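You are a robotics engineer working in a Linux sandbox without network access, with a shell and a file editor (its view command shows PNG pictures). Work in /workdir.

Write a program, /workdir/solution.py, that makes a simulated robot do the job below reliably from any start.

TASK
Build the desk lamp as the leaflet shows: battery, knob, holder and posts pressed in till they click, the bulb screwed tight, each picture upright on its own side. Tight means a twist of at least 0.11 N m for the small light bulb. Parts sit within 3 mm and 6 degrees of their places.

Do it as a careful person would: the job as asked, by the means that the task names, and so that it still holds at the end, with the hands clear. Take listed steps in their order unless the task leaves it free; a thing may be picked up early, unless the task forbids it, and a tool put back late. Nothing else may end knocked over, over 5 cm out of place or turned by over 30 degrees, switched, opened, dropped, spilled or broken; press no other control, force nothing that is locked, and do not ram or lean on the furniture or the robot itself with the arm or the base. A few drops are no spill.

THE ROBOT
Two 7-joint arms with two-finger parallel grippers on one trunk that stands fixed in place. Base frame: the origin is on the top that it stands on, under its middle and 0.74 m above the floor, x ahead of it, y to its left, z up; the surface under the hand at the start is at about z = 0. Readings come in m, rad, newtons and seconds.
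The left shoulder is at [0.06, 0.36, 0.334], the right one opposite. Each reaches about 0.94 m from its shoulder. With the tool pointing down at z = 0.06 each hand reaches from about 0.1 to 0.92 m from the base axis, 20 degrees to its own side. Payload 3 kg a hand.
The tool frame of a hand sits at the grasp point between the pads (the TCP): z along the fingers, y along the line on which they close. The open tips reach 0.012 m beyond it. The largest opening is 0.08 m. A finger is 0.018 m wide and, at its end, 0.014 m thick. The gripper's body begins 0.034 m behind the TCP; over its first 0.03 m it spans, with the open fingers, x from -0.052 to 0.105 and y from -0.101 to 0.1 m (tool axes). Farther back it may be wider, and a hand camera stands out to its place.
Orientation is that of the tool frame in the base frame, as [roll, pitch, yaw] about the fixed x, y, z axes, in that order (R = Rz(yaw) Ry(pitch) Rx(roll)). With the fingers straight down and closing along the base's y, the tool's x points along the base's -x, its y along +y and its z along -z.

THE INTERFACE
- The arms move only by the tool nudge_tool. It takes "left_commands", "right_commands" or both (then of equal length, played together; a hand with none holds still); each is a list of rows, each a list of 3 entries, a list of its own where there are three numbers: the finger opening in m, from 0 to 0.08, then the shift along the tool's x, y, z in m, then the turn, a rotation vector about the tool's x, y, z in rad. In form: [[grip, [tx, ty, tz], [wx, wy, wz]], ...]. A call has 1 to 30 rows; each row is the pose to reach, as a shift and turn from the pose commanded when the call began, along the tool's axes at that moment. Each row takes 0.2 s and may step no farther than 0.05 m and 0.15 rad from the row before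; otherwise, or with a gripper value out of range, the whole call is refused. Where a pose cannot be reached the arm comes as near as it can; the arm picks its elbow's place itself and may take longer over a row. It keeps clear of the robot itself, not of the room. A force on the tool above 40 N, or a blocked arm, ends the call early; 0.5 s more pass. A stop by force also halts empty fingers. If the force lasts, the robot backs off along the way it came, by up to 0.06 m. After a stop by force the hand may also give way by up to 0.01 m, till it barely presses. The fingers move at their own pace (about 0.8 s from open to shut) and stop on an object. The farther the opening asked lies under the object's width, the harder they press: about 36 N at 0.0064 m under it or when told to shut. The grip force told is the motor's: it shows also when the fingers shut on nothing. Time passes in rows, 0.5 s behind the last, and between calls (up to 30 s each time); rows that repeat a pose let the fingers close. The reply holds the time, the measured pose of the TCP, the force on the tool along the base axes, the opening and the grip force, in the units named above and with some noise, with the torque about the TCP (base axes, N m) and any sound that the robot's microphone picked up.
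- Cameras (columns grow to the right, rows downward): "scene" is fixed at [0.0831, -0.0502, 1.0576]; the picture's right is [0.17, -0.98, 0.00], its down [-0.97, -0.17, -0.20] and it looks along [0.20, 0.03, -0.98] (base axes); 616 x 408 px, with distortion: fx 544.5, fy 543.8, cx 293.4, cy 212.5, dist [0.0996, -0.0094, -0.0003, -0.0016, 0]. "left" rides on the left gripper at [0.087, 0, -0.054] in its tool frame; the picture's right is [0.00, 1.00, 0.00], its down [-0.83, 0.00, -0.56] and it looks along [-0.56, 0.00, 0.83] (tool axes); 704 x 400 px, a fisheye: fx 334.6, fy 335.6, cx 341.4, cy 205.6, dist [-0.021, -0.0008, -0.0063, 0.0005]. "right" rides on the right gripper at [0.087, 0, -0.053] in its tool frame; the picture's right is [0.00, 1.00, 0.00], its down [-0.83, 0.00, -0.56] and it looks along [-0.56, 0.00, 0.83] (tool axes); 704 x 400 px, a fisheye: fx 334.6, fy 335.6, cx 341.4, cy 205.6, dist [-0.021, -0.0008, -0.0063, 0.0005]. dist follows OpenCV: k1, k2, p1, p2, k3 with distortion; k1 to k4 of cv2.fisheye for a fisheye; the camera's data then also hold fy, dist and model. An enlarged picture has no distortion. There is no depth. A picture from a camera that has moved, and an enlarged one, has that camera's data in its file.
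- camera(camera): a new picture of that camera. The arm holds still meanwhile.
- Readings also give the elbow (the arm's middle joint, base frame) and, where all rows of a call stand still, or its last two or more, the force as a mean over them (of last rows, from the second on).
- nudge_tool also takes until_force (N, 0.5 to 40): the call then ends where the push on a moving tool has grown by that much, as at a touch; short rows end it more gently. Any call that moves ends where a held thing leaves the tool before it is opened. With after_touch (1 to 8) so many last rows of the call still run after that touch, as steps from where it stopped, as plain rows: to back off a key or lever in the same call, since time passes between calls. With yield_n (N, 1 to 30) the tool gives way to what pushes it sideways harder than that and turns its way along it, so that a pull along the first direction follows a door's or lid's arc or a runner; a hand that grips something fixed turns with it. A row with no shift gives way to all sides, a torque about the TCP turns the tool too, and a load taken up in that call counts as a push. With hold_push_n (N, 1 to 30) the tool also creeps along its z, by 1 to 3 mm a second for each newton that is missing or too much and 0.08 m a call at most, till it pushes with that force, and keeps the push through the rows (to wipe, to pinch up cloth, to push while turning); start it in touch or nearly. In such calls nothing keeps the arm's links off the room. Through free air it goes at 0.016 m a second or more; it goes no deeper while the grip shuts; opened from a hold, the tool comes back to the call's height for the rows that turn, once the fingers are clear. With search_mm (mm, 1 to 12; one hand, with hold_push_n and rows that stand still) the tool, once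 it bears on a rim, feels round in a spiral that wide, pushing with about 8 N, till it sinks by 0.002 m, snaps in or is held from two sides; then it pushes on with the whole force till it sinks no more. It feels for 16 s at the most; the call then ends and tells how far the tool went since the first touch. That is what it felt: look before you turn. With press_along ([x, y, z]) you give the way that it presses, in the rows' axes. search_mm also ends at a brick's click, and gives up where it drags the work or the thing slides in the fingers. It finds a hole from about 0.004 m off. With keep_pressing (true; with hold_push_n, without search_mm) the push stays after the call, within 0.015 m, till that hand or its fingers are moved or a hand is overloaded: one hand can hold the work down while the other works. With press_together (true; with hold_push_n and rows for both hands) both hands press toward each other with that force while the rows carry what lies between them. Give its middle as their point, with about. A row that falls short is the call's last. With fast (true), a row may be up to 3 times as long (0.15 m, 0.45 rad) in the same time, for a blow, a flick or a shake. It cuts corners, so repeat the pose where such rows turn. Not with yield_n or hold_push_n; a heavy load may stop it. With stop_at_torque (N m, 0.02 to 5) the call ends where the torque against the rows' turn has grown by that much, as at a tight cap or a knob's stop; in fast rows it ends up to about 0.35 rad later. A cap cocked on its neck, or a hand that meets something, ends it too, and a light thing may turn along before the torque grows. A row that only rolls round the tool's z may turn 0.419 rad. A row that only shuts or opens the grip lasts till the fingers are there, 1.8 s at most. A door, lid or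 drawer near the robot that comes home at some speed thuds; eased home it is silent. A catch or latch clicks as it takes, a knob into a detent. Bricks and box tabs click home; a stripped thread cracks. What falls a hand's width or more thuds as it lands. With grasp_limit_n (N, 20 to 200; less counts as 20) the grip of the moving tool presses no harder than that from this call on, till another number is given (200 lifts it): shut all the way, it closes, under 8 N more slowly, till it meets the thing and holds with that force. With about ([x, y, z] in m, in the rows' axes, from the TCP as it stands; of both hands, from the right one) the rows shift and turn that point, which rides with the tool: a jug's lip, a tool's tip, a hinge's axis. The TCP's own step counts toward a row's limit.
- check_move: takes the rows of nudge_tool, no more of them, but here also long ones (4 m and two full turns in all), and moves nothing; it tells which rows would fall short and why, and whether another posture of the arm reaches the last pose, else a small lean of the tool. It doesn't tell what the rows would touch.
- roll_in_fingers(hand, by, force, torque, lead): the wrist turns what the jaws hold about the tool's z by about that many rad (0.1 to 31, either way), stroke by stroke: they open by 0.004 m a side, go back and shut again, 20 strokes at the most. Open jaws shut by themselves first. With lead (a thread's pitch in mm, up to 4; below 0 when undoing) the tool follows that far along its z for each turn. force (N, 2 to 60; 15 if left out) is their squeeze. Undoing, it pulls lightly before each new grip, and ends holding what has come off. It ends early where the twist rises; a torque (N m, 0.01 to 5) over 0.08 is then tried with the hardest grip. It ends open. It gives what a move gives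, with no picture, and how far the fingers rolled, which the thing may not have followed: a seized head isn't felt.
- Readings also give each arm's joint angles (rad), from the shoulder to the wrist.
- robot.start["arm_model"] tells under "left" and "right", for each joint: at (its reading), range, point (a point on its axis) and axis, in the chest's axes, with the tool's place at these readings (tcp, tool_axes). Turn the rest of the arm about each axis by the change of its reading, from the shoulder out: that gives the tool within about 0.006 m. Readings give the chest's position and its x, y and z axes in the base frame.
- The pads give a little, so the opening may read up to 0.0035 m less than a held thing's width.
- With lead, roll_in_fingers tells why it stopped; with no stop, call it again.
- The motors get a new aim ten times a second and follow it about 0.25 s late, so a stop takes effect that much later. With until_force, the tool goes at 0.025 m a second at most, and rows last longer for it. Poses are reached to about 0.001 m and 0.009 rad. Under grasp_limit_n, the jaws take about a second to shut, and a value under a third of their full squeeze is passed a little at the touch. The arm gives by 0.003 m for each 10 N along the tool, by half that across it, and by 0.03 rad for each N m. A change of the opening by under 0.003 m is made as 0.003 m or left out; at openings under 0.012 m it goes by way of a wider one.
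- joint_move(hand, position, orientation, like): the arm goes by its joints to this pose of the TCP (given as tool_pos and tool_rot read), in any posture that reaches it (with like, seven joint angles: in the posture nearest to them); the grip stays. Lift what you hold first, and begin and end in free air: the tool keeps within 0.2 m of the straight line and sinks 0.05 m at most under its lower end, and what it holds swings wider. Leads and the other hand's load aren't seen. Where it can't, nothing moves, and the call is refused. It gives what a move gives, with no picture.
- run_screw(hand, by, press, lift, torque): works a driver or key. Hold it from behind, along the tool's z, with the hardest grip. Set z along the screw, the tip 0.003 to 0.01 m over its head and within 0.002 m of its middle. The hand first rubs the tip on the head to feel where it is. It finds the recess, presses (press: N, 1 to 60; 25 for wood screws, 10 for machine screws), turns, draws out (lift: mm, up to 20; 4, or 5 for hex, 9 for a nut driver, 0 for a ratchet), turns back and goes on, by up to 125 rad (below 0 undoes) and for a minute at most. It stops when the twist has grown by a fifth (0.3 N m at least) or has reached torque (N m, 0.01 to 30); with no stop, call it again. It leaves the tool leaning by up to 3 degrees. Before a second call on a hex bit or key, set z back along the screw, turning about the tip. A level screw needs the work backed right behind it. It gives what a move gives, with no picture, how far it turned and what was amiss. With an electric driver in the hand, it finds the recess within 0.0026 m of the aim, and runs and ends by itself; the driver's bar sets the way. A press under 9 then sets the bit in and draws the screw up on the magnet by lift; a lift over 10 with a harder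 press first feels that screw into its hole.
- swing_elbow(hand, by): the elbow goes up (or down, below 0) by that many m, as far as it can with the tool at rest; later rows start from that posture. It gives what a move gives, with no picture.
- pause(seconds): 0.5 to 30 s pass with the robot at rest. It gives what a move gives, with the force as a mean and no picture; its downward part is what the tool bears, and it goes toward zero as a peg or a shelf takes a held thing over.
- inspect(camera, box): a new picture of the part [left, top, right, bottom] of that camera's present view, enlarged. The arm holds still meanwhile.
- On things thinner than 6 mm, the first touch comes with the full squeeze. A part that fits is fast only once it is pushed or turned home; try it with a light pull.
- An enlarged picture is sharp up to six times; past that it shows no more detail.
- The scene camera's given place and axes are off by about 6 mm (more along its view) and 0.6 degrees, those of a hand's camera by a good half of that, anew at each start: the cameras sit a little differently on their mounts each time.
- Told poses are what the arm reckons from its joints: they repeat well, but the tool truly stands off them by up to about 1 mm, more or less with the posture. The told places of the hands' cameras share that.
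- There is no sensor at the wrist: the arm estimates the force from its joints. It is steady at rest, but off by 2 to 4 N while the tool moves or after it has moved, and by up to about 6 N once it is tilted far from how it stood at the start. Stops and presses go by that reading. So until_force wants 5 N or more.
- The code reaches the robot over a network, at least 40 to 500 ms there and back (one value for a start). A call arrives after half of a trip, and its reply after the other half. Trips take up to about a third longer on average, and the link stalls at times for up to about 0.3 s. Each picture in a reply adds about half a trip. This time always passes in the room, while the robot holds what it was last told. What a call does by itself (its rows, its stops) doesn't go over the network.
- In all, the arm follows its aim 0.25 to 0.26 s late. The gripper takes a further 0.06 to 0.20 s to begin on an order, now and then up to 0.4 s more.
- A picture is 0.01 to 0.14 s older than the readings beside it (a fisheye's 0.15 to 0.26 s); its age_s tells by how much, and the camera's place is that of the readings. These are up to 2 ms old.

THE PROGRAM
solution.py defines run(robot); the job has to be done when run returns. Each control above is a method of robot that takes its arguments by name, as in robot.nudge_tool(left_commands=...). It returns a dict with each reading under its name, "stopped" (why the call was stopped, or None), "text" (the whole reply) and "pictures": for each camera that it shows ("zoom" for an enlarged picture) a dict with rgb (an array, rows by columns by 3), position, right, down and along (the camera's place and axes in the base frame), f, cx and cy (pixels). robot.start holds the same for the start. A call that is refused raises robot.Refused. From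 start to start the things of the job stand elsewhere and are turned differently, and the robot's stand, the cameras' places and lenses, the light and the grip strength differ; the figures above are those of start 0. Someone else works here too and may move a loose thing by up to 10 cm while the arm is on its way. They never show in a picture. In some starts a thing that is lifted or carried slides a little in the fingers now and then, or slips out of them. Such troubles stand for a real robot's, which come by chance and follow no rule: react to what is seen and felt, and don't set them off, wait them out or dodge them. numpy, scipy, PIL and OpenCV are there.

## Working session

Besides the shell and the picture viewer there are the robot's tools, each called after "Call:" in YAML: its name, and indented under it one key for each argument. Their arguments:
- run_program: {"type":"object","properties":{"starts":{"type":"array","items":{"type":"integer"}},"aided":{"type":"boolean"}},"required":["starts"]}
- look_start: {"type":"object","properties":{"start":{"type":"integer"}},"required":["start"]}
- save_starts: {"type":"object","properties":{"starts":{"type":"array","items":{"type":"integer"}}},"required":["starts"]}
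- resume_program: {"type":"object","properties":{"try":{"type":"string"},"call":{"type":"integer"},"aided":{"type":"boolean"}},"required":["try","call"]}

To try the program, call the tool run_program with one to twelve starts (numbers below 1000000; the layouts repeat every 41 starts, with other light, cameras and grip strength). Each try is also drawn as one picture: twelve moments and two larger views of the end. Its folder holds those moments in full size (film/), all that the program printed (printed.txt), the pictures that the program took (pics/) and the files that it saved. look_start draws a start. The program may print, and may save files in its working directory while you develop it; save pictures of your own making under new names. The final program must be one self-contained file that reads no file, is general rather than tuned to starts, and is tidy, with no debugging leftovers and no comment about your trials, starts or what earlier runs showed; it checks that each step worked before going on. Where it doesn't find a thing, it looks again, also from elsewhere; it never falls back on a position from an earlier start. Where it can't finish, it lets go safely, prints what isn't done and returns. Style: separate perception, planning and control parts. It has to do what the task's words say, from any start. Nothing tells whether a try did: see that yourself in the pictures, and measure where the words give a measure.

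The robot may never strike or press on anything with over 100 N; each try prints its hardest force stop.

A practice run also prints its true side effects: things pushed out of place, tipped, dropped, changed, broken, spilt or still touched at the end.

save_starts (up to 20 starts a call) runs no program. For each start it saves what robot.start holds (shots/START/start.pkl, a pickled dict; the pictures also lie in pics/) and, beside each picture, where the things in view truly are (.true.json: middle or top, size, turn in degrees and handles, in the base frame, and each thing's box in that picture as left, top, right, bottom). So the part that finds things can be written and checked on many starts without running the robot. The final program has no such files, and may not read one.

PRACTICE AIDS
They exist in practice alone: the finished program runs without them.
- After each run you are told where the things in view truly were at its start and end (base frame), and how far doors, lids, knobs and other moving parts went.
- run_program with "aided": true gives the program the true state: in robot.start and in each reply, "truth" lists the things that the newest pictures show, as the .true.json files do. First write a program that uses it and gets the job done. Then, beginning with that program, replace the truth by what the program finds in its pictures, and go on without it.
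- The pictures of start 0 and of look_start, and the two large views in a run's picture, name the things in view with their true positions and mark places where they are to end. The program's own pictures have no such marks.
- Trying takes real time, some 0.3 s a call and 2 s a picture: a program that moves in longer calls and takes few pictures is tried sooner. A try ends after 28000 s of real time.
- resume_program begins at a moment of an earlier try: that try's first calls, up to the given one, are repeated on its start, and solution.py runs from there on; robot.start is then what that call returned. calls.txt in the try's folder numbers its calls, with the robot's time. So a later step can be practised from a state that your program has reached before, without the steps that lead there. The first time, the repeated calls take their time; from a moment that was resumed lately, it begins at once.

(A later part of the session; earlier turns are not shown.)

```bash
cd /workdir/dev; cat p7_control.py p8_scout.py
```

```text
# ======================================================================================
# Control: moving the arms and taking pictures
# ======================================================================================

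class Setback(Exception):
    """A step didn't work; it may be tried again."""


class Lost(Setback):
    """The named thing isn't where it was believed to be."""

    def __init__(self, name, how="isn't where it was"):
        super().__init__(f"the {name} {how}")
        self.name = name


class NotFound(Setback):
    """A search from all sides has come to nothing."""


class OutOfReach(Setback):
    """An arm couldn't follow its rows."""


class Link:
    """The connection to the robot, with its latest readings and the number of clicks heard so far."""

    def __init__(self, robot):
        self.robot, self.reading = robot, robot.start
        self.at_rest, self.clicks = True, 0

    def act(self, control, **arguments):
        try:
            reply = getattr(self.robot, control)(**arguments)
        except self.robot.Refused as refusal:
            raise Setback(f"{control} was refused: {refusal}") from refusal
        self.reading = {**self.reading, **reply}
        self.at_rest = control in ("pause", "inspect")
        self.clicks += any(sound in str(reply.get("heard")) for sound in ("snap", "click"))
        return reply

    def rest(self):
        if not self.at_rest:
            self.act("pause", seconds=0.5)


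class Arm:
    """One arm. `aim` is the tool pose from which the robot counts its rows.

    `part` is what it holds, and `load` that part's shape and pose in the tool frame."""

    WIDE, EMPTY, NO_LIMIT = 0.08, 1.0 * MM, 200

    def __init__(self, link, hand, chain):
        self.link, self.hand, self.chain = link, hand, chain
        self.aim, self.grip = self.pose, self.WIDE
        self.part, self.load, self.held_width = None, None, 0.0

    def read(self, name):
        return self.link.reading[f"{self.hand}_{name}"]

    @property
    def pose(self):
        pose = shift(*self.read("tool_pos"))
        pose[:3, :3] = Rotation.from_euler("xyz", self.read("tool_rot")).as_matrix()
        return pose

    @property
    def joints(self):
        return np.array(self.read("joint angles"))

    @property
    def width(self):
        return self.read("grip_width")

    @property
    def held(self):
        """The load in the room's frame."""
        return Thing(self.load.shape, self.pose @ self.load.pose)

    @property
    def grasp(self):
        return Grasp(inv(self.load.pose), self.width)

    @property
    def bulk(self):
        balls = hand_spheres(self.width)
        return balls if self.load is None else np.vstack([balls, thing_spheres(self.load)])

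    @property
    def fingers(self):
        return [Thing(FINGER, self.pose @ turn(z=side) @ shift(y=self.width / 2)) for side in (0, math.pi)]

    def hold(self, part, pose):
        self.part, self.load, self.held_width = part, Thing(part.shape, pose), self.width

    def forget_load(self):
        self.part = self.load = None

    def check_load(self):
        """Makes sure that what was held is still between the fingers."""
        if self.part and self.width < max(self.held_width - 0.003, self.EMPTY):
            self.link.act("pause", seconds=1.0)
            self.held_width, name = self.width, self.part.name
            if self.width < self.EMPTY:
                self.forget_load()
                raise Lost(name, "slipped out of the fingers")

    def _moved(self, reply, goal, options=()):
        fell_short = "out of reach" in reply["text"]
        self.aim = self.pose if reply["stopped"] or fell_short or "hold_push_n" in options else goal
        self.check_load()
        if fell_short:
            raise OutOfReach(f"the {self.hand} arm fell short")
        if reply["stopped"] and not options:
            raise Setback(reply["stopped"])

    def play(self, poses, **options):
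        """Runs the tool through the poses, one row each; tells whether it stopped short, as one of the options asks."""
        for first in range(0, len(poses), 30):
            batch = poses[first:first + 30]
            steps = [step_of(inv(self.aim) @ pose) for pose in batch]
            rows = [[self.grip, step[:3].tolist(), step[3:].tolist()] for step in steps]
            reply = self.link.act("nudge_tool", **{f"{self.hand}_commands": rows}, **options)
            self._moved(reply, batch[-1], options)
            if reply["stopped"]:
                return True
        return False

    def glide(self, goal, step=0.025, **options):
        """Takes the tool straight to a pose, by `step` a row."""
        move = step_of(inv(self.aim) @ goal)
        count = max(1, math.ceil(np.linalg.norm(move[:3]) / step), math.ceil(np.linalg.norm(move[3:]) / 0.1))
        return self.play([self.aim @ step_pose(move * k / count) for k in range(1, count + 1)], **options)

    def rise(self, height, step=0.025):
        self.glide(shift(z=height) @ self.aim, step)

    def steer(self, goal, step=0.025, **options):
        """Glides from where the tool is measured to be, which takes out what it lags behind its aim."""
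        self.link.rest()
        self.aim = self.pose
        return self.glide(goal, step, **options)

    def home_in(self, goal, tip):
        """Comes down onto a pose from just over it, again and again, till a point that rides with the tool stands true."""
        self.steer(shift(z=0.006) @ goal)
        for _ in range(4):
            self.play([shift(z=height) @ goal for height in (0.006, 0.006, 0.006, 0.003, 0.0)])
            self.link.rest()
            miss = (apply(self.pose, tip) - apply(goal, tip)) * (1, 1, 0)
            if np.linalg.norm(miss) < 0.35 * MM:
                return
            self.aim = shift(*0.7 * miss) @ self.aim

    def relax(self):
        """Takes off whatever push the tool is left with."""
        self.link.rest()
        self.glide(self.pose)

        self.grip = float(np.clip(opening, 0, self.WIDE))
        self.play([self.aim])

    def let_go(self, opening, away):
        self.forget_load()
        self.set_grip(opening)
        self.glide(away)

    def roll(self, angle, twist, lead):
        """Turns what stands between the open fingers along a thread; returns how far, and whether the twist rose."""
        reply = self.link.act("roll_in_fingers", hand=self.hand, by=angle, torque=twist, lead=lead / MM)
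        self.aim, self.grip = self.pose, self.width
        if reply["stopped"] and "twist" not in reply["stopped"]:
            raise Setback(reply["stopped"])
        return reply["fingers rolled"], bool(reply["stopped"])

    def wring(self, angle, squeeze, push):
        """Turns what stands between the open fingers while bearing down on it; returns the twist that was left."""
        opening, self.grip = self.grip, 0.0
        self.play([self.aim], grasp_limit_n=squeeze)
        self.play([self.aim @ turn(z=angle * share) for share in (0, 0, 0, 0, 0, 0.25, 0.5, 0.75, 1)], hold_push_n=push)
        loaded, self.grip = self.read("torque")[2], opening
        self.play([self.aim], grasp_limit_n=self.NO_LIMIT)
        return loaded - self.read("torque")[2]

    def swing(self, stops):
        """Goes by the joints through the postures, in legs short enough to stay on the planned way."""
        for stop in stops:
            start = self.joints
            legs = math.ceil(joint_span(start, stop) / 0.85)
            for q in np.linspace(start, stop, legs + 1)[1:]:
                goal = self.chain.tool_at(q)[0]
                reply = self.link.act("joint_move", hand=self.hand, position=goal[:3, 3].tolist(), like=q.tolist(),
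                                      orientation=Rotation.from_matrix(goal[:3, :3]).as_euler("xyz").tolist())
                self._moved(reply, goal)


class Eye:
    """A hand's camera. `mount` is its pose in the tool frame, put right by calibration."""

    def __init__(self, link, arm):
        self.link, self.arm = link, arm
        self.lens = link.robot.start["pictures"][arm.hand]
        told = shift(*self.lens["position"])
        told[:3, :3] = Rotation.from_matrix(np.c_[self.lens["right"], self.lens["down"], self.lens["along"]]).as_matrix()
        self.mount, self.balance = inv(arm.pose) @ told, None

    def box_round(self, points, margin):
        """The part of the fisheye picture that shows the points (camera frame), with a margin in px."""
        lens, across = self.lens, np.linalg.norm(points[:, :2], axis=1, keepdims=True)
        angle = np.arctan2(across, points[:, 2:])
        bent = angle * (1 + sum(k * angle ** (2 * n + 2) for n, k in enumerate(lens["dist"])))
        pixels = points[:, :2] / np.maximum(across, 1e-9) * bent * (lens["f"], lens["fy"]) + (lens["cx"], lens["cy"])
        size = np.array(lens["rgb"].shape[1::-1])
        low = np.clip(pixels.min(0) - margin, size * (0.15, 0), size * (0.85, 1) - 60)
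        high = np.clip(pixels.max(0) + margin, low + 60, size * (0.85, 1))
        return [int(v) for v in (*low, *high)]

    def snap(self, points, other):
        """A view of the given points of the room, or a wide one; the other arm's hand may be in the way."""
        self.link.rest()
        pose = self.arm.pose @ self.mount
        seen = box(1.4, 1.4, (1, 1)) if points is None else apply(inv(pose), points)
        picture = self.link.act("inspect", camera=self.arm.hand, box=self.box_round(seen, 12))["pictures"]["zoom"]
        view = View(picture, pose, self.balance, [*self.arm.fingers, *other.fingers, Thing(PALM, other.pose)])
        self.balance = view.balance
        return view


class Crew:
    """Both arms with their cameras, and what they know of the room."""

    BUMP = 10.0

    def __init__(self, robot):
        self.link = Link(robot)
        chains = {hand: Chain(robot.start, hand) for hand in HANDS}
        self.arms = {hand: Arm(self.link, hand, chains[hand]) for hand in HANDS}
        self.eyes = {hand: Eye(self.link, self.arms[hand]) for hand in HANDS}
        self.world = World([chain.shoulder for chain in chains.values()])
        self.planner = Planner(self.world, chains)
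        self.tactics = Tactics(self.planner)

    def body(self, hand):
        return self.planner.body(hand, self.arms[hand].joints, self.arms[hand].bulk)[0]

    def travel(self, hand, posture, alone=True):
        """Takes an arm to a posture along a free route; with `alone`, the other arm is parked first."""
        arm, other = self.arms[hand], self.arms[OTHER[hand]]
        if alone:
            self.park(other.hand)
        if np.abs(arm.joints - posture).max() < 0.04:
            return
        route = self.planner.route(hand, arm.joints, posture, arm.bulk, self.body(other.hand))
        if route is None:
            raise Setback(f"the {hand} arm finds no free way")
        if route.rise:
            arm.rise(route.rise, 0.03)
        arm.swing(route.stops)
        if route.fall and arm.glide(shift(z=-route.fall) @ arm.aim, until_force=self.BUMP):
            arm.rise(0.04)
            raise Setback(f"the {hand} hand met something on its way down")

    def return_to(self, hand, tool, posture):
        """Takes the tool to a pose in free air: straight if it is near, else by way of a posture near that pose."""
        distance, angle = gap(self.arms[hand].pose, tool)
        if distance > 0.06 or angle > 0.1:
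            self.travel(hand, posture)
        self.arms[hand].steer(tool)

    def park(self, hand):
        self.travel(hand, self.planner.homes[hand], alone=False)

    def look(self, hand, points=None):
        view = self.eyes[hand].snap(points, self.arms[OTHER[hand]])
        for arm in self.arms.values():
            arm.check_load()
        return view

    def vantages(self, hand, cameras, alone=True):
        other = None if alone else self.body(OTHER[hand])
        return self.tactics.vantages(hand, cameras, self.eyes[hand].mount, self.arms[hand].bulk, other)


# ======================================================================================
# Control: looking round, and keeping track of things
# ======================================================================================

UNSURVEYED = Shape(Solid(box((100, 800), 1100, (0, 270))),
                   bulk=[box((100, 560), 1100, (0, 135)), box((560, 800), 1100, (0, 270))])
LOOSE = {"base": BASE, "stand": FULL_STAND, "rack": FULL_RACK, "roof": ROOF,
         "battery": BATTERY, "knob": KNOB, "holder": HOLDER, "bulb": BULB}
# Hand, the place that it looks at, and the azimuth and slant of its view.
SURVEYS = [
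    [("right", (0.33, -0.25), 0.0, 0.0), ("right", (0.43, -0.05), 0.0, 0.2),
     ("left", (0.43, 0.1), 0.0, 0.2), ("left", (0.33, 0.33), 0.0, 0.0)],
    [("left", (0.2, 0.1), -1.6, 0.3), ("right", (0.2, -0.1), 1.6, 0.3),
     ("right", (0.42, -0.3), -1.2, 0.4), ("left", (0.42, 0.3), 1.2, 0.4)]]


class Scout:
    """Takes the cameras to where they are needed and puts what they show into the world."""

    def __init__(self, crew):
        self.crew, self.world = crew, crew.world

    def wide_views(self, survey):
        """Views of the table from high up; a hand that holds something leaves its share to the other."""
        views = []
        for hand, (x, y), azimuth, slant in survey:
            hand = OTHER[hand] if self.crew.arms[hand].part else hand
            cameras = [camera_pose((x, y, 0), distance, azimuth + more, slant)
                       for distance in (0.55, 0.5) for more in (0, 0.4, -0.4)]
            for _, _, posture in self.crew.vantages(hand, cameras)[:1]:
                self.crew.travel(hand, posture)
                views.append(self.crew.look(hand))
        return views

    def search_table(self, shapes, needed):
        """Looks for the named shapes, from more sides if a needed one is missing; returns those found and the views."""
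        views, found = [], {}
        for survey in SURVEYS:
            views += self.wide_views(survey)
            found |= find_things(views, {n: s for n, s in shapes.items() if n not in found}, list(found.values()))
            if not (missing := [name for name in needed if name not in found]):
                return found, views
        raise NotFound(f"not found: {', '.join(missing)}")

    def survey(self):
        """Calibrates the cameras on the lamp's base, then finds everything on the table."""
        self.world.put("unsurveyed", Thing(UNSURVEYED, np.eye(4)))
        for arm in self.crew.arms.values():
            arm.glide(shift(-0.05, 0, max(0.42 - arm.pose[2, 3], 0)) @ arm.aim, 0.045)
        base = self.search_table({"base": BASE}, ["base"])[0]["base"]
        for hand in HANDS:
            base = self.calibrate(hand, base)
        found, views = self.search_table(LOOSE, LOOSE)
        for name, thing in found.items():
            self.world.put(name, Thing(thing.shape.kind, thing.pose))
        for name, place in zip(POST_NAMES, STAND_PLACES):
            self.world.put(name, Thing(POST, found["stand"].pose @ shift(*np.array(place) * MM)), "stand")
        self.world.right_wall = (right_edge(views) or self.world.right_wall) + 0.005
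        if leaflet := find_leaflet(views):
            self.world.put("leaflet", leaflet)
        self.read_rack()
        self.world.take("unsurveyed")

    def resurvey(self, part, berths):
        """Looks over the table again, for what has gone astray and for whatever else has been moved.

        `berths` are the places that the part at hand may have fallen into, as poses in their carriers' frames."""
        world = self.world
        if part.name in world.astray:
            world.take(part.name)
        shapes = {name: shape if name == "rack" else world.whole(name).shape
                  for name, shape in LOOSE.items() if name in world.things and not world.carriers[name]}
        found, views = self.search_table(shapes, world.astray & shapes.keys())
        for name, thing in found.items():
            before = world.things[name]
            end_for_end = name == "rack" and thing.pose[:3, 0] @ before.pose[:3, 0] < 0
            pose = thing.pose @ turn(z=math.pi * end_for_end)
            if name in world.astray or np.linalg.norm(apply(pose, before.shape.corners) - before.corners, axis=1).min() > 0.008:
                world.move(name, pose)
        if part.name in world.astray and not self.in_berth(part, berths):
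            self.track_down(part, views)
        world.astray.clear()

    def in_berth(self, part, berths):
        """Looks whether a lost part stands in one of its berths."""
        for carrier, local in reversed(berths.items()):
            thing = Thing(part.shape, self.world.things[carrier].pose @ local)
            for view in self.close_views(thing, (0.55, 0.55)):
                pose, match = in_seat(view, thing, self.world.others(), LODGED)
                if match > 0.35 and np.linalg.norm((pose - thing.pose)[:2, 3]) < 0.008:
                    wedged = gap(pose, thing.pose)[1] > 0.15
                    self.world.put(part.name, *((Thing(part.shape, pose), None) if wedged else (thing, carrier)))
                    return True
        return False

    def track_down(self, part, views):
        """Follows up what wide views show of a lost part with close ones, and makes out how it lies."""
        known, best = self.world.others(), Find(0.0, None)
        for survey in ([], SURVEYS[1]):
            for lead in leads(self.wide_views(survey) or views, part.shape, known)[:3]:
                if close := list(self.close_views(lead, (0.05, 0.55, 0.55))):
                    best = max(best, study(close, lead, known), key=lambda find: find.score)
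                if best.score > 0.6:
                    break
            if best.score > 0.45:
                return self.world.put(part.name, best.thing)
        raise NotFound(f"the {part.name} isn't to be found")

    def close_views(self, thing, slants, taken=()):
        """Yields a view of a thing at each slant, from sides that differ from each other and from the cameras `taken`."""
        for slant in slants:
            cameras = [camera_pose(thing.middle, 0.2 + thing.shape.radius + farther, azimuth, slant + more)
                       for azimuth in np.arange(-3, 3.2, 0.4) for farther, more in ((0, 0), (0.06, -0.2))]
            options = [(cost + 3 * self.crew.tactics.hidden_share(camera[:3, 3], thing) + 5 * camera[2, 3]
                        - 2 * min([0.8] + [np.linalg.norm(camera[:3, 2] - other[:3, 2]) for other in taken]), hand, posture)
                       for hand in HANDS for cost, camera, posture in self.crew.vantages(hand, cameras)]
            for _, hand, posture in sorted(options, key=lambda option: option[0])[:1]:
                self.crew.travel(hand, posture)
                view = self.crew.look(hand, grown(thing, 0.025))
                taken = [*taken, view.pose]
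                yield view

    def calibrate(self, hand, base):
        """Views the base from several sides and corrects the camera's mount by it; returns the base as measured."""
        cameras = [camera_pose(base.middle, distance, azimuth, slant) for azimuth in np.arange(-3, 3.2, 0.4)
                   for distance, slant in ((0.3, 0.05), (0.3, 0.35), (0.33, 0.6))]
        vantages, views = self.crew.vantages(hand, cameras), []
        for count in (4, 3, 3):
            chosen = []
            for _ in range(min(count, len(vantages))):
                taken = [view.pose for view in views] + [camera for _, camera, _ in chosen]
                novelty = [min([gap(camera, c)[1] + 5 * gap(camera, c)[0] for c in taken], default=0) - 1.5 * cost
                           for cost, camera, _ in vantages]
                chosen.append(vantages.pop(int(np.argmax(novelty))))
            for _, _, posture in sorted(chosen, key=lambda vantage: vantage[2][6]):
                self.crew.travel(hand, posture)
                views.append(self.crew.look(hand, base.corners))
            if result := calibrate(views, base):
                self.crew.eyes[hand].mount = self.crew.eyes[hand].mount @ result[0]
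                return Thing(BASE, result[1])
        raise Setback(f"the {hand} camera can't be calibrated")

    def read_rack(self):
        """Looks at the panels' faces to tell which is which."""
        rack, views = self.world.things["rack"], []
        cameras = [camera_pose(rack.middle, 0.42, yaw_of(rack.pose) + side + more, slant)
                   for side in (-math.pi / 2, math.pi / 2) for more in (0, 0.35, -0.35) for slant in (0.5, 0.75)]
        options = [(cost + camera[2, 3] * 5, hand, posture) for hand in HANDS
                   for cost, camera, posture in self.crew.vantages(hand, cameras)]
        for _, hand, posture in sorted(options, key=lambda option: option[0])[:4]:
            self.crew.travel(hand, posture)
            views.append(self.crew.look(hand, rack.corners))
            rack = Thing(RACK, refine(views, rack, rack.pose, NEARLY, 0.005)[0])
            if panels := panels_in(rack, views):
                self.world.put("rack", rack)
                for name, thing in panels.items():
                    self.world.put(name, thing, "rack")
                return
        raise Setback("the panels can't be told apart")

    def locate(self, hand, name):
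        """Measures, from where the hand is, a thing that should be near its known pose."""
        world, arm = self.world, self.crew.arms[hand]
        name = "rack" if world.carriers[name] == "rack" else name
        if name in ("base", "rack"):
            world.move(name, flat_pose(*world.things[name].pose[:2, 3], yaw_of(world.things[name].pose)))
        with_it = POST_NAMES if name == "base" and set(POST_NAMES) <= set(world.riders(name)) else []
        thing = joined(*[world.things[each] for each in (name, *with_it)])
        blockers = world.others(name, *with_it) + ([arm.held] if arm.part else [])
        pose, match = settle(self.crew.look(hand, thing.corners), thing, NEARLY, 0.004, blockers)
        if match < 0.55 and thing.shape in STANCES and not world.carriers[name] and name != "rack":
            view = self.crew.look(hand, thing.middle + box(*[0.1 + thing.shape.radius] * 2, 0.02))
            find = spot(view, thing.shape, thing.middle, 0.06, blockers)
            if find.score > 0.5:
                closer = settle(self.crew.look(hand, find.thing.corners), find.thing, NEARLY, 0.003, blockers)
                pose, match = closer if closer[1] > match else (pose, match)
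        if match < 0.3:
            raise Lost(name)
        world.move(name, pose)

    def gauge(self, hand):
        """Measures how the hand's load sits in its fingers; if it can't be made out, looks whether it has swung far round."""
        arm = self.crew.arms[hand]
        view = self.crew.look(hand, grown(arm.held, 0.004 + 0.2 * arm.load.shape.radius))
        pose, match = in_fingers(view, arm.held, arm.pose)
        if match < 0.45:
            swung = [Thing(arm.load.shape, arm.pose @ turn(y=0.4 * k) @ arm.load.pose) for k in (-3, -2, -1, 1, 2, 3)]
            view = self.crew.look(hand, np.vstack([thing.corners for thing in swung]))
            other = max((in_fingers(view, thing, arm.pose) for thing in swung), key=lambda fit: fit[1])
            pose, match = other if other[1] > max(match + 0.15, 0.45) else (pose, match)
        if match > 0.3:
            arm.load.pose = inv(arm.pose) @ pose

    def gauge_across(self, hand):
        """Measures a hand's load with the other hand's camera, which can see it from the pads' side."""
        arm, other = self.crew.arms[hand], OTHER[hand]
        cameras = [camera_pose(arm.held.middle, 0.28, yaw_of(arm.pose) + side + more, slant)
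                   for side in (-math.pi / 2, math.pi / 2) for more in (0, 0.5, -0.5, 1, -1) for slant in (0.8, 1.1)]
        for _, _, posture in sorted(self.crew.vantages(other, cameras, alone=False), key=lambda vantage: vantage[0])[:1]:
            self.crew.travel(other, posture, alone=False)
            pose, match = in_fingers(self.crew.look(other, grown(arm.held, 0.03)), arm.held, arm.pose, IN_OTHER_HAND)
            self.crew.park(other)
            if match > 0.4:
                thing = Thing(arm.load.shape, pose)
                pose, _ = refine([self.crew.look(hand, grown(thing, 0.01))], thing, arm.pose, IN_HAND, 0.002)
                arm.load.pose = inv(arm.pose) @ pose

    def confirm(self, hand, name):
        """Makes sure that a part that was let go is in its seat; returns by how much its highest corner stands proud."""
        thing, others = self.world.things[name], self.world.others(name)
        first = self.crew.look(hand, grown(thing, 0.012))
        for view in itertools.chain([first], self.close_views(thing, (0.5, 0.5), [first.pose])):
            pose, match = in_seat(view, thing, others)
            off = inv(thing.pose) @ pose
            if match > 0.35 and np.linalg.norm(off[:2, 3]) < 0.0025 and gap(thing.pose, pose)[1] < 0.1:
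                return off[2, 3] + max(0.0, lean_of(off) - 0.02) * np.linalg.norm(thing.shape.high[:2])
        self.world.take(name)
        raise Lost(name, "doesn't stand at its seat")
```

```bash
cd /workdir/dev; for s in 0 14 18 16; do echo == $s; n=$(grep -n "after hook" ../runs/033_start$s/log.txt | cut -d: -f1); sed -n "$((n-6)),\$p" ../runs/033_start$s/log.txt | cut -c1-190 | head -45; done
```

```text
== 0
     fit 16 (call 111) locate BASE match 0.77 moved [-0.1   0.06 -0.19 -0.55 -0.22  0.89]
     fit 17 (call 112) gauge BATTERY match 0.72 moved [ 0.01  0.02  0.02  0.87 -1.07 -0.7 ]
 113  223.5 line_up   left  nudge_tool [334.9 -52.5  51.6] F [-1.6  3.7  2. ] Mz 0.17 w 25.7 g 36 rows 1 [ 0.11  0.05  7.87  3.14 -1.37  1.13] {'until_force': 8.0}  
 114  227.4 hook_in   left  nudge_tool [336.2 -53.4  42.7] F [-0.9  1.2  2.7] Mz 0.11 w 25.7 g 36 rows 16 [-0.08  1.51 10.    0.    0.    0.  ] {'until_force': 16.0}  
 115  228.6 hook_in   left  pause      [336.3 -53.4  42.7] F [-1.3  0.5  3.4] Mz 0.10 w 25.7 g 36    
 116  229.5 hook_in   left  nudge_tool [336.2 -53.3  42.2] F [-0.5  0.7  4. ] Mz 0.14 w 25.7 g 36 rows 1 [ 0.23 -0.5   0.01 -5.05  0.63  2.13]   
     after hook proud 8.6
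 117  231.4 lower     left  nudge_tool [336.4 -53.5  39.9] F [-0.4  2.9  3.1] Mz 0.13 w 25.7 g 36 rows 7 [-0.08  0.02 11.07 -0.    0.   -0.  ] {'until_force': 8.0}  stopped in row 6 (left ha
     after lower proud 6.3
 118  232.6 relax     left  pause      [336.4 -53.5  39.9] F [0.1 3.3 3.1] Mz 0.02 w 25.7 g 36    
 119  233.4 relax     left  nudge_tool [336.4 -53.5  39.9] F [-0.2  3.3  3.1] Mz 0.16 w 25.7 g 36 rows 1 [0. 0. 0. 0. 0. 0.]   
 120  234.7 draw_back left  nudge_tool [336.  -53.9  40.2] F [2.2 7.5 4.8] Mz -0.02 w 25.7 g 36 rows 3 [-2.4  -0.01 -0.02  0.    0.    0.  ]   
 121  238.0 insert    left  nudge_tool [335.9 -54.3  33. ] F [-6.8 14.3 32.9] Mz 0.20 w 26.0 g 36 rows 13 [-0.17 -0.1  18.57  0.    0.    0.  ] {'until_force': 32.0} {'heard': 'snap'} 
 122  239.2 relax     left  pause      [335.9 -54.4  32.7] F [-6.5 14.2 32.5] Mz 0.18 w 25.7 g 36    
 123  240.0 relax     left  nudge_tool [335.6 -54.1  32.9] F [-2.3  2.7  5.4] Mz 0.19 w 25.7 g 36 rows 1 [  1.48   0.23 -11.36  -1.     0.     0.  ]   
 124  241.3 let_go    left  nudge_tool [336.  -53.7  32.5] F [-1.9  2.   4.3] Mz 0.15 w 36.4 g 0 rows 1 [ 0.  0.  0. -0. -0. -0.]   
 125  242.6 let_go    left  nudge_tool [336.  -53.6  92.2] F [-0.4  2.1  0.7] Mz -0.12 w 36.9 g 0 rows 3 [  0.54   0.4  -60.    -0.    -0.    -0.  ]   
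 126  243.8 snap      left  pause      [336.2 -53.8  92.1] F [-0.5  2.2  0.8] Mz -0.12 w 36.9 g 0    
     fit 18 (call 127) locate BASE match 0.79 moved [-0.79  0.23  0.02 -0.8   0.57 -4.21]
     fit 19 (call 128) confirm BATTERY match 0.65 moved [  0.47  -0.25   0.87   1.19 -13.38  -1.18]
The lamp is built.
 129  246.1 travel    left  nudge_tool [336.6 -54.  212.2] F [-0.9  2.6 -0.3] Mz -0.10 w 36.9 g 0 rows 4 [   1.08    0.79 -119.99   -0.     -0.     -0.  ]   
 130  247.8 travel    left  joint_move [420.  160.7 365.8] F [-2.6  1.3  2.7] Mz -0.17 w 36.9 g 0    
 131  249.5 travel    left  joint_move [329.3 342.  470.4] F [0.8 2.7 1.1] Mz 0.12 w 36.9 g 0    
===== end after call 131 cpu 54 real 335
== 14
     fit 13 (call 88) locate BASE match 0.81 moved [-0.1   0.01 -0.29 -0.88 -1.7   0.21]
     fit 14 (call 89) gauge BATTERY match 0.76 moved [-0.1  -0.06  0.07 -0.5  -2.22  0.97]
  90  190.1 line_up   left  nudge_tool [278.   88.2  52. ] F [0.  1.7 1.2] Mz 0.04 w 25.8 g 28 rows 1 [0.19 0.02 7.99 0.69 5.29 1.35] {'until_force': 8.0}  
  91  194.1 hook_in   left  nudge_tool [280.3  88.8  42.5] F [0.2 0.8 2.6] Mz 0.11 w 25.8 g 28 rows 16 [-0.03  1.48 10.    0.    0.    0.  ] {'until_force': 16.0}  
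  92  195.4 hook_in   left  pause      [280.2  88.8  42.4] F [0.7 0.4 2.4] Mz 0.10 w 25.8 g 28    
  93  196.4 hook_in   left  nudge_tool [279.1  87.9  42.7] F [1.6 1.5 2.4] Mz -0.02 w 25.8 g 28 rows 1 [-0.42 -1.17 -0.1  -1.49 -6.7  -0.66]   
     after hook proud 8.8
  94  197.7 home_in   left  pause      [279.1  87.8  42.7] F [0.6 1.2 2.2] Mz -0.04 w 25.8 g 28    
  95  198.6 home_in   left  nudge_tool [278.7  88.6  51.1] F [-1.2  1.   0.7] Mz 0.02 w 25.8 g 28 rows 1 [ 0.59 -0.06 -9.21  0.69  1.29  1.35]   
  96  200.4 home_in   left  nudge_tool [278.7  88.7  45.1] F [-0.9 -0.4  0.2] Mz 0.11 w 25.8 g 28 rows 5 [-0.02 -0.01  6.   -0.    0.   -0.  ]   
  97  201.7 home_in   left  pause      [278.7  88.8  45.1] F [-0.9 -0.5  0.3] Mz 0.11 w 25.8 g 28    
  98  203.5 home_in   left  nudge_tool [278.7  88.8  45.3] F [0.8 0.1 0.9] Mz 0.01 w 25.8 g 28 rows 5 [-0.29  0.24 -0.    0.    0.   -0.  ]   
  99  204.7 home_in   left  pause      [278.6  88.9  45.4] F [0.8 0.1 0.8] Mz 0.01 w 25.8 g 28    
 100  206.5 home_in   left  nudge_tool [279.1  88.2  45.6] F [ 0.  -0.5  0. ] Mz 0.06 w 25.8 g 28 rows 5 [-0.36  0.31 -0.    0.    0.   -0.  ]   
 101  207.8 home_in   left  pause      [279.   88.3  45.7] F [ 0.1 -0.6 -0.1] Mz 0.06 w 25.8 g 28    
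 102  210.0 lower     left  nudge_tool [279.5  87.7  41.7] F [0.1 1.  0.7] Mz 0.03 w 25.8 g 28 rows 10 [-0.05 -0.01 14.    0.    0.   -0.  ] {'until_force': 8.0}  stopped in row 7 (left hand
     after lower proud 7.8
 103  211.3 relax     left  pause      [279.5  87.7  41.8] F [-0.1  1.3  0.7] Mz 0.02 w 25.8 g 28    
 104  212.3 relax     left  nudge_tool [279.5  87.7  41.8] F [-0.1  1.3  0.7] Mz 0.02 w 25.8 g 28 rows 1 [ 0.  -0.  -0.1 -0.   0.  -0. ]   
 105  213.7 draw_back left  nudge_tool [279.6  89.2  42.6] F [ 1.2 -2.4  1.3] Mz -0.09 w 25.8 g 28 rows 3 [ 2.4   0.    0.01 -0.    0.   -0.  ]   
 106  217.2 insert    left  nudge_tool [279.3  89.6  32.5] F [-0.8  0.1  3.8] Mz -0.01 w 25.8 g 28 rows 14 [-0.04  0.01 20.69 -0.    0.   -0.  ] {'until_force': 32.0} {'heard': 'snap'} stopp
 107  218.5 relax     left  pause      [279.3  89.5  32.5] F [-1.8  1.6  4.9] Mz 0.01 w 25.8 g 28    
 108  219.5 relax     left  nudge_tool [279.2  89.3  32.5] F [-1.3  0.8  3.1] Mz 0.07 w 25.8 g 28 rows 1 [-0.1 -0.   0.   0.  -0.   0. ]   
 109  220.7 let_go    left  nudge_tool [279.3  89.3  32.5] F [-0.6 -0.2  2.6] Mz 0.05 w 36.9 g 0 rows 1 [ 0.  0. -0.  0. -0.  0.]   
 110  222.0 let_go    left  nudge_tool [278.9  89.5  92.3] F [-0.2  0.5  0.9] Mz 0.04 w 36.9 g 0 rows 3 [ -0.12   0.02 -60.     0.    -0.     0.  ]   
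 111  223.3 snap      left  pause      [279.   89.3  92.1] F [-0.1  0.5  1. ] Mz 0.04 w 36.9 g 0    
     fit 15 (call 112) locate BASE match 0.80 moved [ 0.04  0.32 -0.22 -0.85 -1.15 -1.62]
     fit 16 (call 113) confirm BATTERY match 0.71 moved [-0.51  0.44  0.79 -1.62 -9.27  1.13]
The lamp is built.
 114  226.4 travel    left  nudge_tool [278.4  89.4 212.8] F [-0.1 -0.2  1.3] Mz -0.03 w 36.9 g 0 rows 5 [  -0.24    0.05 -120.      0.     -0.      0.  ]   
 115  228.7 travel    left  joint_move [329.3 342.7 470.6] F [-0.8 -0.6 -0.5] Mz 0.03 w 36.9 g 0    
===== end after call 115 cpu 55 real 323
== 18
     fit 13 (call 89) locate BASE match 0.76 moved [ 0.17  0.03  0.24  0.19 -1.28 -0.58]
     fit 14 (call 90) gauge BATTERY match 0.55 moved [ 0.05  0.01 -0.04  0.42  1.58  0.57]
  91  178.0 line_up   right nudge_tool [243.2 113.5  54.2] F [-1.2  2.   0.3] Mz 0.20 w 25.7 g 39 rows 1 [-3.71 -0.27  6.84 -3.36 -3.08 -1.77] {'until_force': 8.0}  
  92  181.8 hook_in   right nudge_tool [242.3 113.7  44.7] F [-0.3  0.2  1.1] Mz 0.11 w 25.7 g 40 rows 16 [-4.94  1.49  8.7  -0.   -0.   -0.  ] {'until_force': 16.0}  
  93  182.9 hook_in   right pause      [242.3 113.7  44.7] F [-0.8  0.4  1.1] Mz 0.11 w 25.7 g 39    
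  94  183.8 hook_in   right nudge_tool [242.3 113.5  45. ] F [0.4 3.1 0.6] Mz 0.18 w 25.7 g 39 rows 1 [ 0.27 -0.19  0.16 -0.14  5.91  1.74]   
     after hook proud 8.9
  95  184.9 home_in   right pause      [242.3 113.4  45.1] F [0.  3.7 0.3] Mz 0.15 w 25.7 g 39    
  96  185.7 home_in   right nudge_tool [242.2 112.4  52.9] F [-0.4  0.4 -2. ] Mz -0.03 w 25.7 g 40 rows 1 [ 4.48 -0.15 -7.82 -0.64 -2.09  2.58]   
  97  187.4 home_in   right nudge_tool [242.3 113.   47.5] F [-0.2  0.5 -0.1] Mz 0.08 w 25.7 g 40 rows 5 [-2.96 -0.01  5.22 -0.   -0.    0.  ]   
  98  188.5 home_in   right pause      [242.5 113.   47.4] F [-0.2  0.7 -0.1] Mz 0.09 w 25.7 g 39    
  99  190.1 home_in   right nudge_tool [242.5 113.6  47.2] F [-2.2  0.2 -1.9] Mz 0.19 w 25.7 g 40 rows 5 [-0.25  0.03 -0.14 -0.   -0.   -0.  ]   
 100  191.2 home_in   right pause      [242.5 113.5  47.2] F [-2.2  0.2 -2.1] Mz 0.20 w 25.7 g 39    
 101  192.8 lower     right nudge_tool [242.6 113.3  45.7] F [-1.9 -0.4 -1.3] Mz 0.22 w 25.7 g 39 rows 10 [-6.91 -0.03 12.18 -0.   -0.   -0.  ] {'until_force': 8.0}  stopped in row 5 (right 
     after lower proud 9.6
 102  193.9 home_in   right pause      [242.6 113.3  45.7] F [-1.8 -0.4 -1.3] Mz 0.21 w 25.7 g 39    
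 103  194.8 home_in   right nudge_tool [243.2 113.3  53.8] F [-1.1  1.6 -2.8] Mz 0.35 w 25.7 g 39 rows 1 [ 4.11 -0.64 -7.34 -0.15 -2.09  1.71]   
 104  196.4 home_in   right nudge_tool [243.2 113.5  48.2] F [-2.1  1.2 -1.1] Mz 0.26 w 25.7 g 39 rows 5 [-2.96 -0.01  5.22 -0.   -0.    0.  ]   
 105  197.5 home_in   right pause      [243.1 113.3  48.2] F [-2.   1.2 -1.2] Mz 0.25 w 25.7 g 39    
 106  199.3 lower     right nudge_tool [243.2 113.2  46.1] F [-2.2  0.8  0.1] Mz 0.25 w 25.7 g 40 rows 10 [-6.91 -0.03 12.18 -0.   -0.   -0.  ] {'until_force': 8.0}  stopped in row 6 (right 
     after lower proud 10.0
 107  200.5 home_in   right pause      [243.2 113.2  46.1] F [-2.1  1.   0. ] Mz 0.24 w 25.7 g 38    
 108  201.3 home_in   right nudge_tool [241.2 112.8  53.7] F [-1.1  0.5 -1.2] Mz 0.12 w 25.7 g 39 rows 1 [ 3.87  1.55 -7.01  2.31 -4.07 -6.12]   
 109  203.1 home_in   right nudge_tool [241.5 113.4  47.8] F [ 0.6 -0.3  0. ] Mz 0.08 w 25.7 g 39 rows 5 [-2.96 -0.01  5.22 -0.   -0.   -0.  ]   
 110  204.2 home_in   right pause      [241.6 113.4  47.8] F [ 0.5 -0.2  0. ] Mz 0.09 w 25.7 g 39    
 111  206.4 lower     right nudge_tool [241.9 113.5  43.1] F [0.3 1.1 0.1] Mz 0.12 w 25.7 g 39 rows 10 [-6.91 -0.03 12.18 -0.   -0.   -0.  ] {'until_force': 8.0}  stopped in row 8 (right han
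     after lower proud 7.0
 112  207.5 relax     right pause      [241.9 113.5  43.1] F [ 0.3  1.1 -0.3] Mz 0.12 w 25.7 g 39    
 113  208.3 relax     right nudge_tool [241.9 113.5  43.1] F [ 0.3  1.  -0.5] Mz 0.11 w 25.7 g 39 rows 1 [ 0.  0.  0.  0. -0. -0.]   
 114  209.5 draw_back right nudge_tool [242.2 115.5  44.4] F [-0.5 -1.9  2.4] Mz 0.08 w 25.7 g 39 rows 3 [-2.09 -0.01 -1.17  0.   -0.   -0.  ]   
 115  213.0 insert    right nudge_tool [241.9 116.2  36.7] F [-0.5 -0.1 -0.1] Mz 0.33 w 25.7 g 39 rows 14 [-9.9  -0.03 17.7   0.   -0.   -0.  ] {'until_force': 32.0} {'heard': 'snap'} stoppe
 116  214.1 relax     right pause      [241.9 116.2  36.7] F [-0.4  0.3 -0.6] Mz 0.31 w 25.7 g 40    
 117  215.0 relax     right nudge_tool [241.9 116.2  36.7] F [-0.3  0.4 -1. ] Mz 0.32 w 25.7 g 39 rows 1 [ 0. -0. -0. -0. -0.  0.]   
 118  216.0 let_go    right nudge_tool [241.9 116.1  36.7] F [-0.1  0.  -1.2] Mz 0.28 w 36.7 g 0 rows 1 [ 0. -0.  0. -0. -0.  0.]   
 119  217.2 let_go    right nudge_tool [241.2 116.   96.5] F [-0.9  2.9 -1.6] Mz 0.19 w 36.7 g 0 rows 3 [ 29.6    0.08 -52.19  -0.    -0.     0.  ]   
 120  218.3 snap      right pause      [241.3 116.1  96.2] F [-0.7  2.8 -1.7] Mz 0.18 w 36.7 g 0    
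     fit 15 (call 121) locate BASE match 0.78 moved [-0.84  1.48  0.37  0.82 -3.   -5.7 ]
     fit 16 (call 122) confirm BATTERY match 0.64 moved [  0.27   0.18   0.9    5.13 -14.08   4.86]
The lamp is built.
 123  221.1 travel    right nudge_tool [241.6 115.1 216.5] F [-0.8  1.8 -1.3] Mz 0.25 w 36.7 g 0 rows 5 [  59.21    0.17 -104.38   -0.     -0.      0.  ]   
 124  223.2 travel    right joint_move [401.1 -29.  282.8] F [-1.5  2.8 -0.7] Mz 0.16 w 36.7 g 0    
 125  226.0 travel    right joint_move [ 351.1 -244.1  434.3] F [-0.8  1.6  0. ] Mz 0.20 w 36.7 g 0    
 126  227.9 travel    right joint_move [ 329.9 -342.2  470.2] F [0.8 0.4 0.6] Mz 0.14 w 36.7 g 0    
===== end after call 126 cpu 49 real 319
== 16
     fit 13 (call 87) locate BASE match 0.79 moved [-0.16 -0.19  0.07  0.95  0.59  1.55]
     fit 14 (call 88) gauge BATTERY match 0.71 moved [ 0.05 -0.02 -0.03 -0.16 -0.13  1.1 ]
  89  166.8 line_up   left  nudge_tool [429.2 -40.7  50.7] F [-0.9  0.   0.5] Mz 0.06 w 25.9 g 26 rows 1 [-0.07  0.17  8.03 -2.3   0.31 -6.19] {'until_force': 8.0}  
  90  170.6 hook_in   left  nudge_tool [427.7 -40.8  41.6] F [-1.6 -2.4  2.6] Mz -0.09 w 25.9 g 26 rows 16 [ 0.04 -1.48 10.    0.   -0.    0.  ] {'until_force': 16.0}  
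  91  171.6 hook_in   left  pause      [427.7 -40.8  41.7] F [-1.9 -1.5  2.1] Mz -0.09 w 25.9 g 26    
  92  172.4 hook_in   left  nudge_tool [428.4 -40.7  41.9] F [-1.7 -3.6  3.5] Mz -0.15 w 25.9 g 26 rows 1 [ 0.55  0.27  0.1   1.73  4.33 -0.19]   
     after hook proud 8.8
  93  173.4 home_in   left  pause      [428.  -40.5  41.7] F [-2.  -3.7  3.3] Mz -0.14 w 25.9 g 26    
  94  174.2 home_in   left  nudge_tool [427.9 -40.   50. ] F [-0.3 -0.7  0.4] Mz -0.13 w 25.9 g 26 rows 1 [ 0.11  0.07 -9.38 -5.27 -0.68 -1.18]   
  95  175.7 home_in   left  nudge_tool [428.1 -39.9  44. ] F [-0.9 -0.9  1.4] Mz 0.04 w 25.9 g 26 rows 5 [0.03 0.01 6.   0.   0.   0.  ]   
  96  176.8 home_in   left  pause      [428.2 -40.1  44.5] F [-1.  -1.   1.4] Mz 0.03 w 25.9 g 26    
  97  178.9 lower     left  nudge_tool [428.6 -40.7  41.1] F [-1.7  0.   3.9] Mz 0.05 w 25.9 g 26 rows 10 [ 0.07  0.02 14.    0.    0.    0.  ] {'until_force': 8.0}  stopped in row 8 (left h
     after lower proud 8.0
  98  179.9 relax     left  pause      [428.6 -40.7  41.1] F [-1.4 -0.5  3.8] Mz 0.03 w 25.9 g 26    
  99  180.7 relax     left  nudge_tool [428.6 -40.7  41.1] F [-1.3 -0.5  4.1] Mz 0.03 w 25.9 g 26 rows 1 [ 0.  0.  0.  0.  0. -0.]   
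 100  181.9 draw_back left  nudge_tool [428.  -41.2  41. ] F [-0.1  2.8  4.6] Mz 0.00 w 25.9 g 26 rows 3 [-2.4   0.    0.02  0.    0.   -0.  ]   
 101  185.2 insert    left  nudge_tool [428.3 -41.9  32.3] F [-7.5  9.1 31.4] Mz 0.08 w 26.2 g 26 rows 14 [ 0.18 -0.01 19.92  0.    0.   -0.  ] {'until_force': 32.0} {'heard': 'snap'} 
 102  186.3 relax     left  pause      [428.3 -41.9  32.3] F [-7.6  9.2 31.4] Mz 0.05 w 25.9 g 26    
 103  187.3 relax     left  nudge_tool [428.3 -41.8  32.3] F [-1.7 -0.1  6.1] Mz 0.11 w 25.9 g 26 rows 1 [  1.09   0.25 -11.13  -0.01   7.    -2.  ]   
 104  188.7 let_go    left  nudge_tool [428.2 -41.7  32.3] F [-1.2 -0.5  1.7] Mz 0.04 w 37.1 g 0 rows 1 [ 0.  0. -0. -0. -0. -0.]   
 105  189.8 let_go    left  nudge_tool [427.7 -42.1  91.2] F [-1.1 -0.1  1. ] Mz -0.19 w 37.1 g 0 rows 3 [ -0.12   0.04 -60.    -0.    -0.    -0.  ]   
 106  190.9 snap      left  pause      [428.  -42.1  91.1] F [-0.8 -0.3  1.2] Mz -0.20 w 37.1 g 0    
     fit 15 (call 107) locate BASE match 0.81 moved [-0.01 -0.32 -0.26 -0.82  0.44 -3.09]
     fit 16 (call 108) confirm BATTERY match 0.63 moved [  0.38  -0.51   0.71   2.83 -15.01   1.  ]
The lamp is built.
 109  192.9 travel    left  nudge_tool [427.1 -41.9 211.5] F [ 0.1 -2.3 -0.3] Mz -0.27 w 37.1 g 0 rows 5 [  -0.24    0.07 -120.     -0.     -0.     -0.  ]   
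 110  194.5 travel    left  joint_move [450.3 174.4 380. ] F [-0.4 -1.4 -0.7] Mz -0.12 w 37.1 g 0    
 111  196.2 travel    left  joint_move [329.6 341.7 470.2] F [-0.4 -2.   0.9] Mz -0.02 w 37.1 g 0    
===== end after call 111 cpu 48 real 288
```

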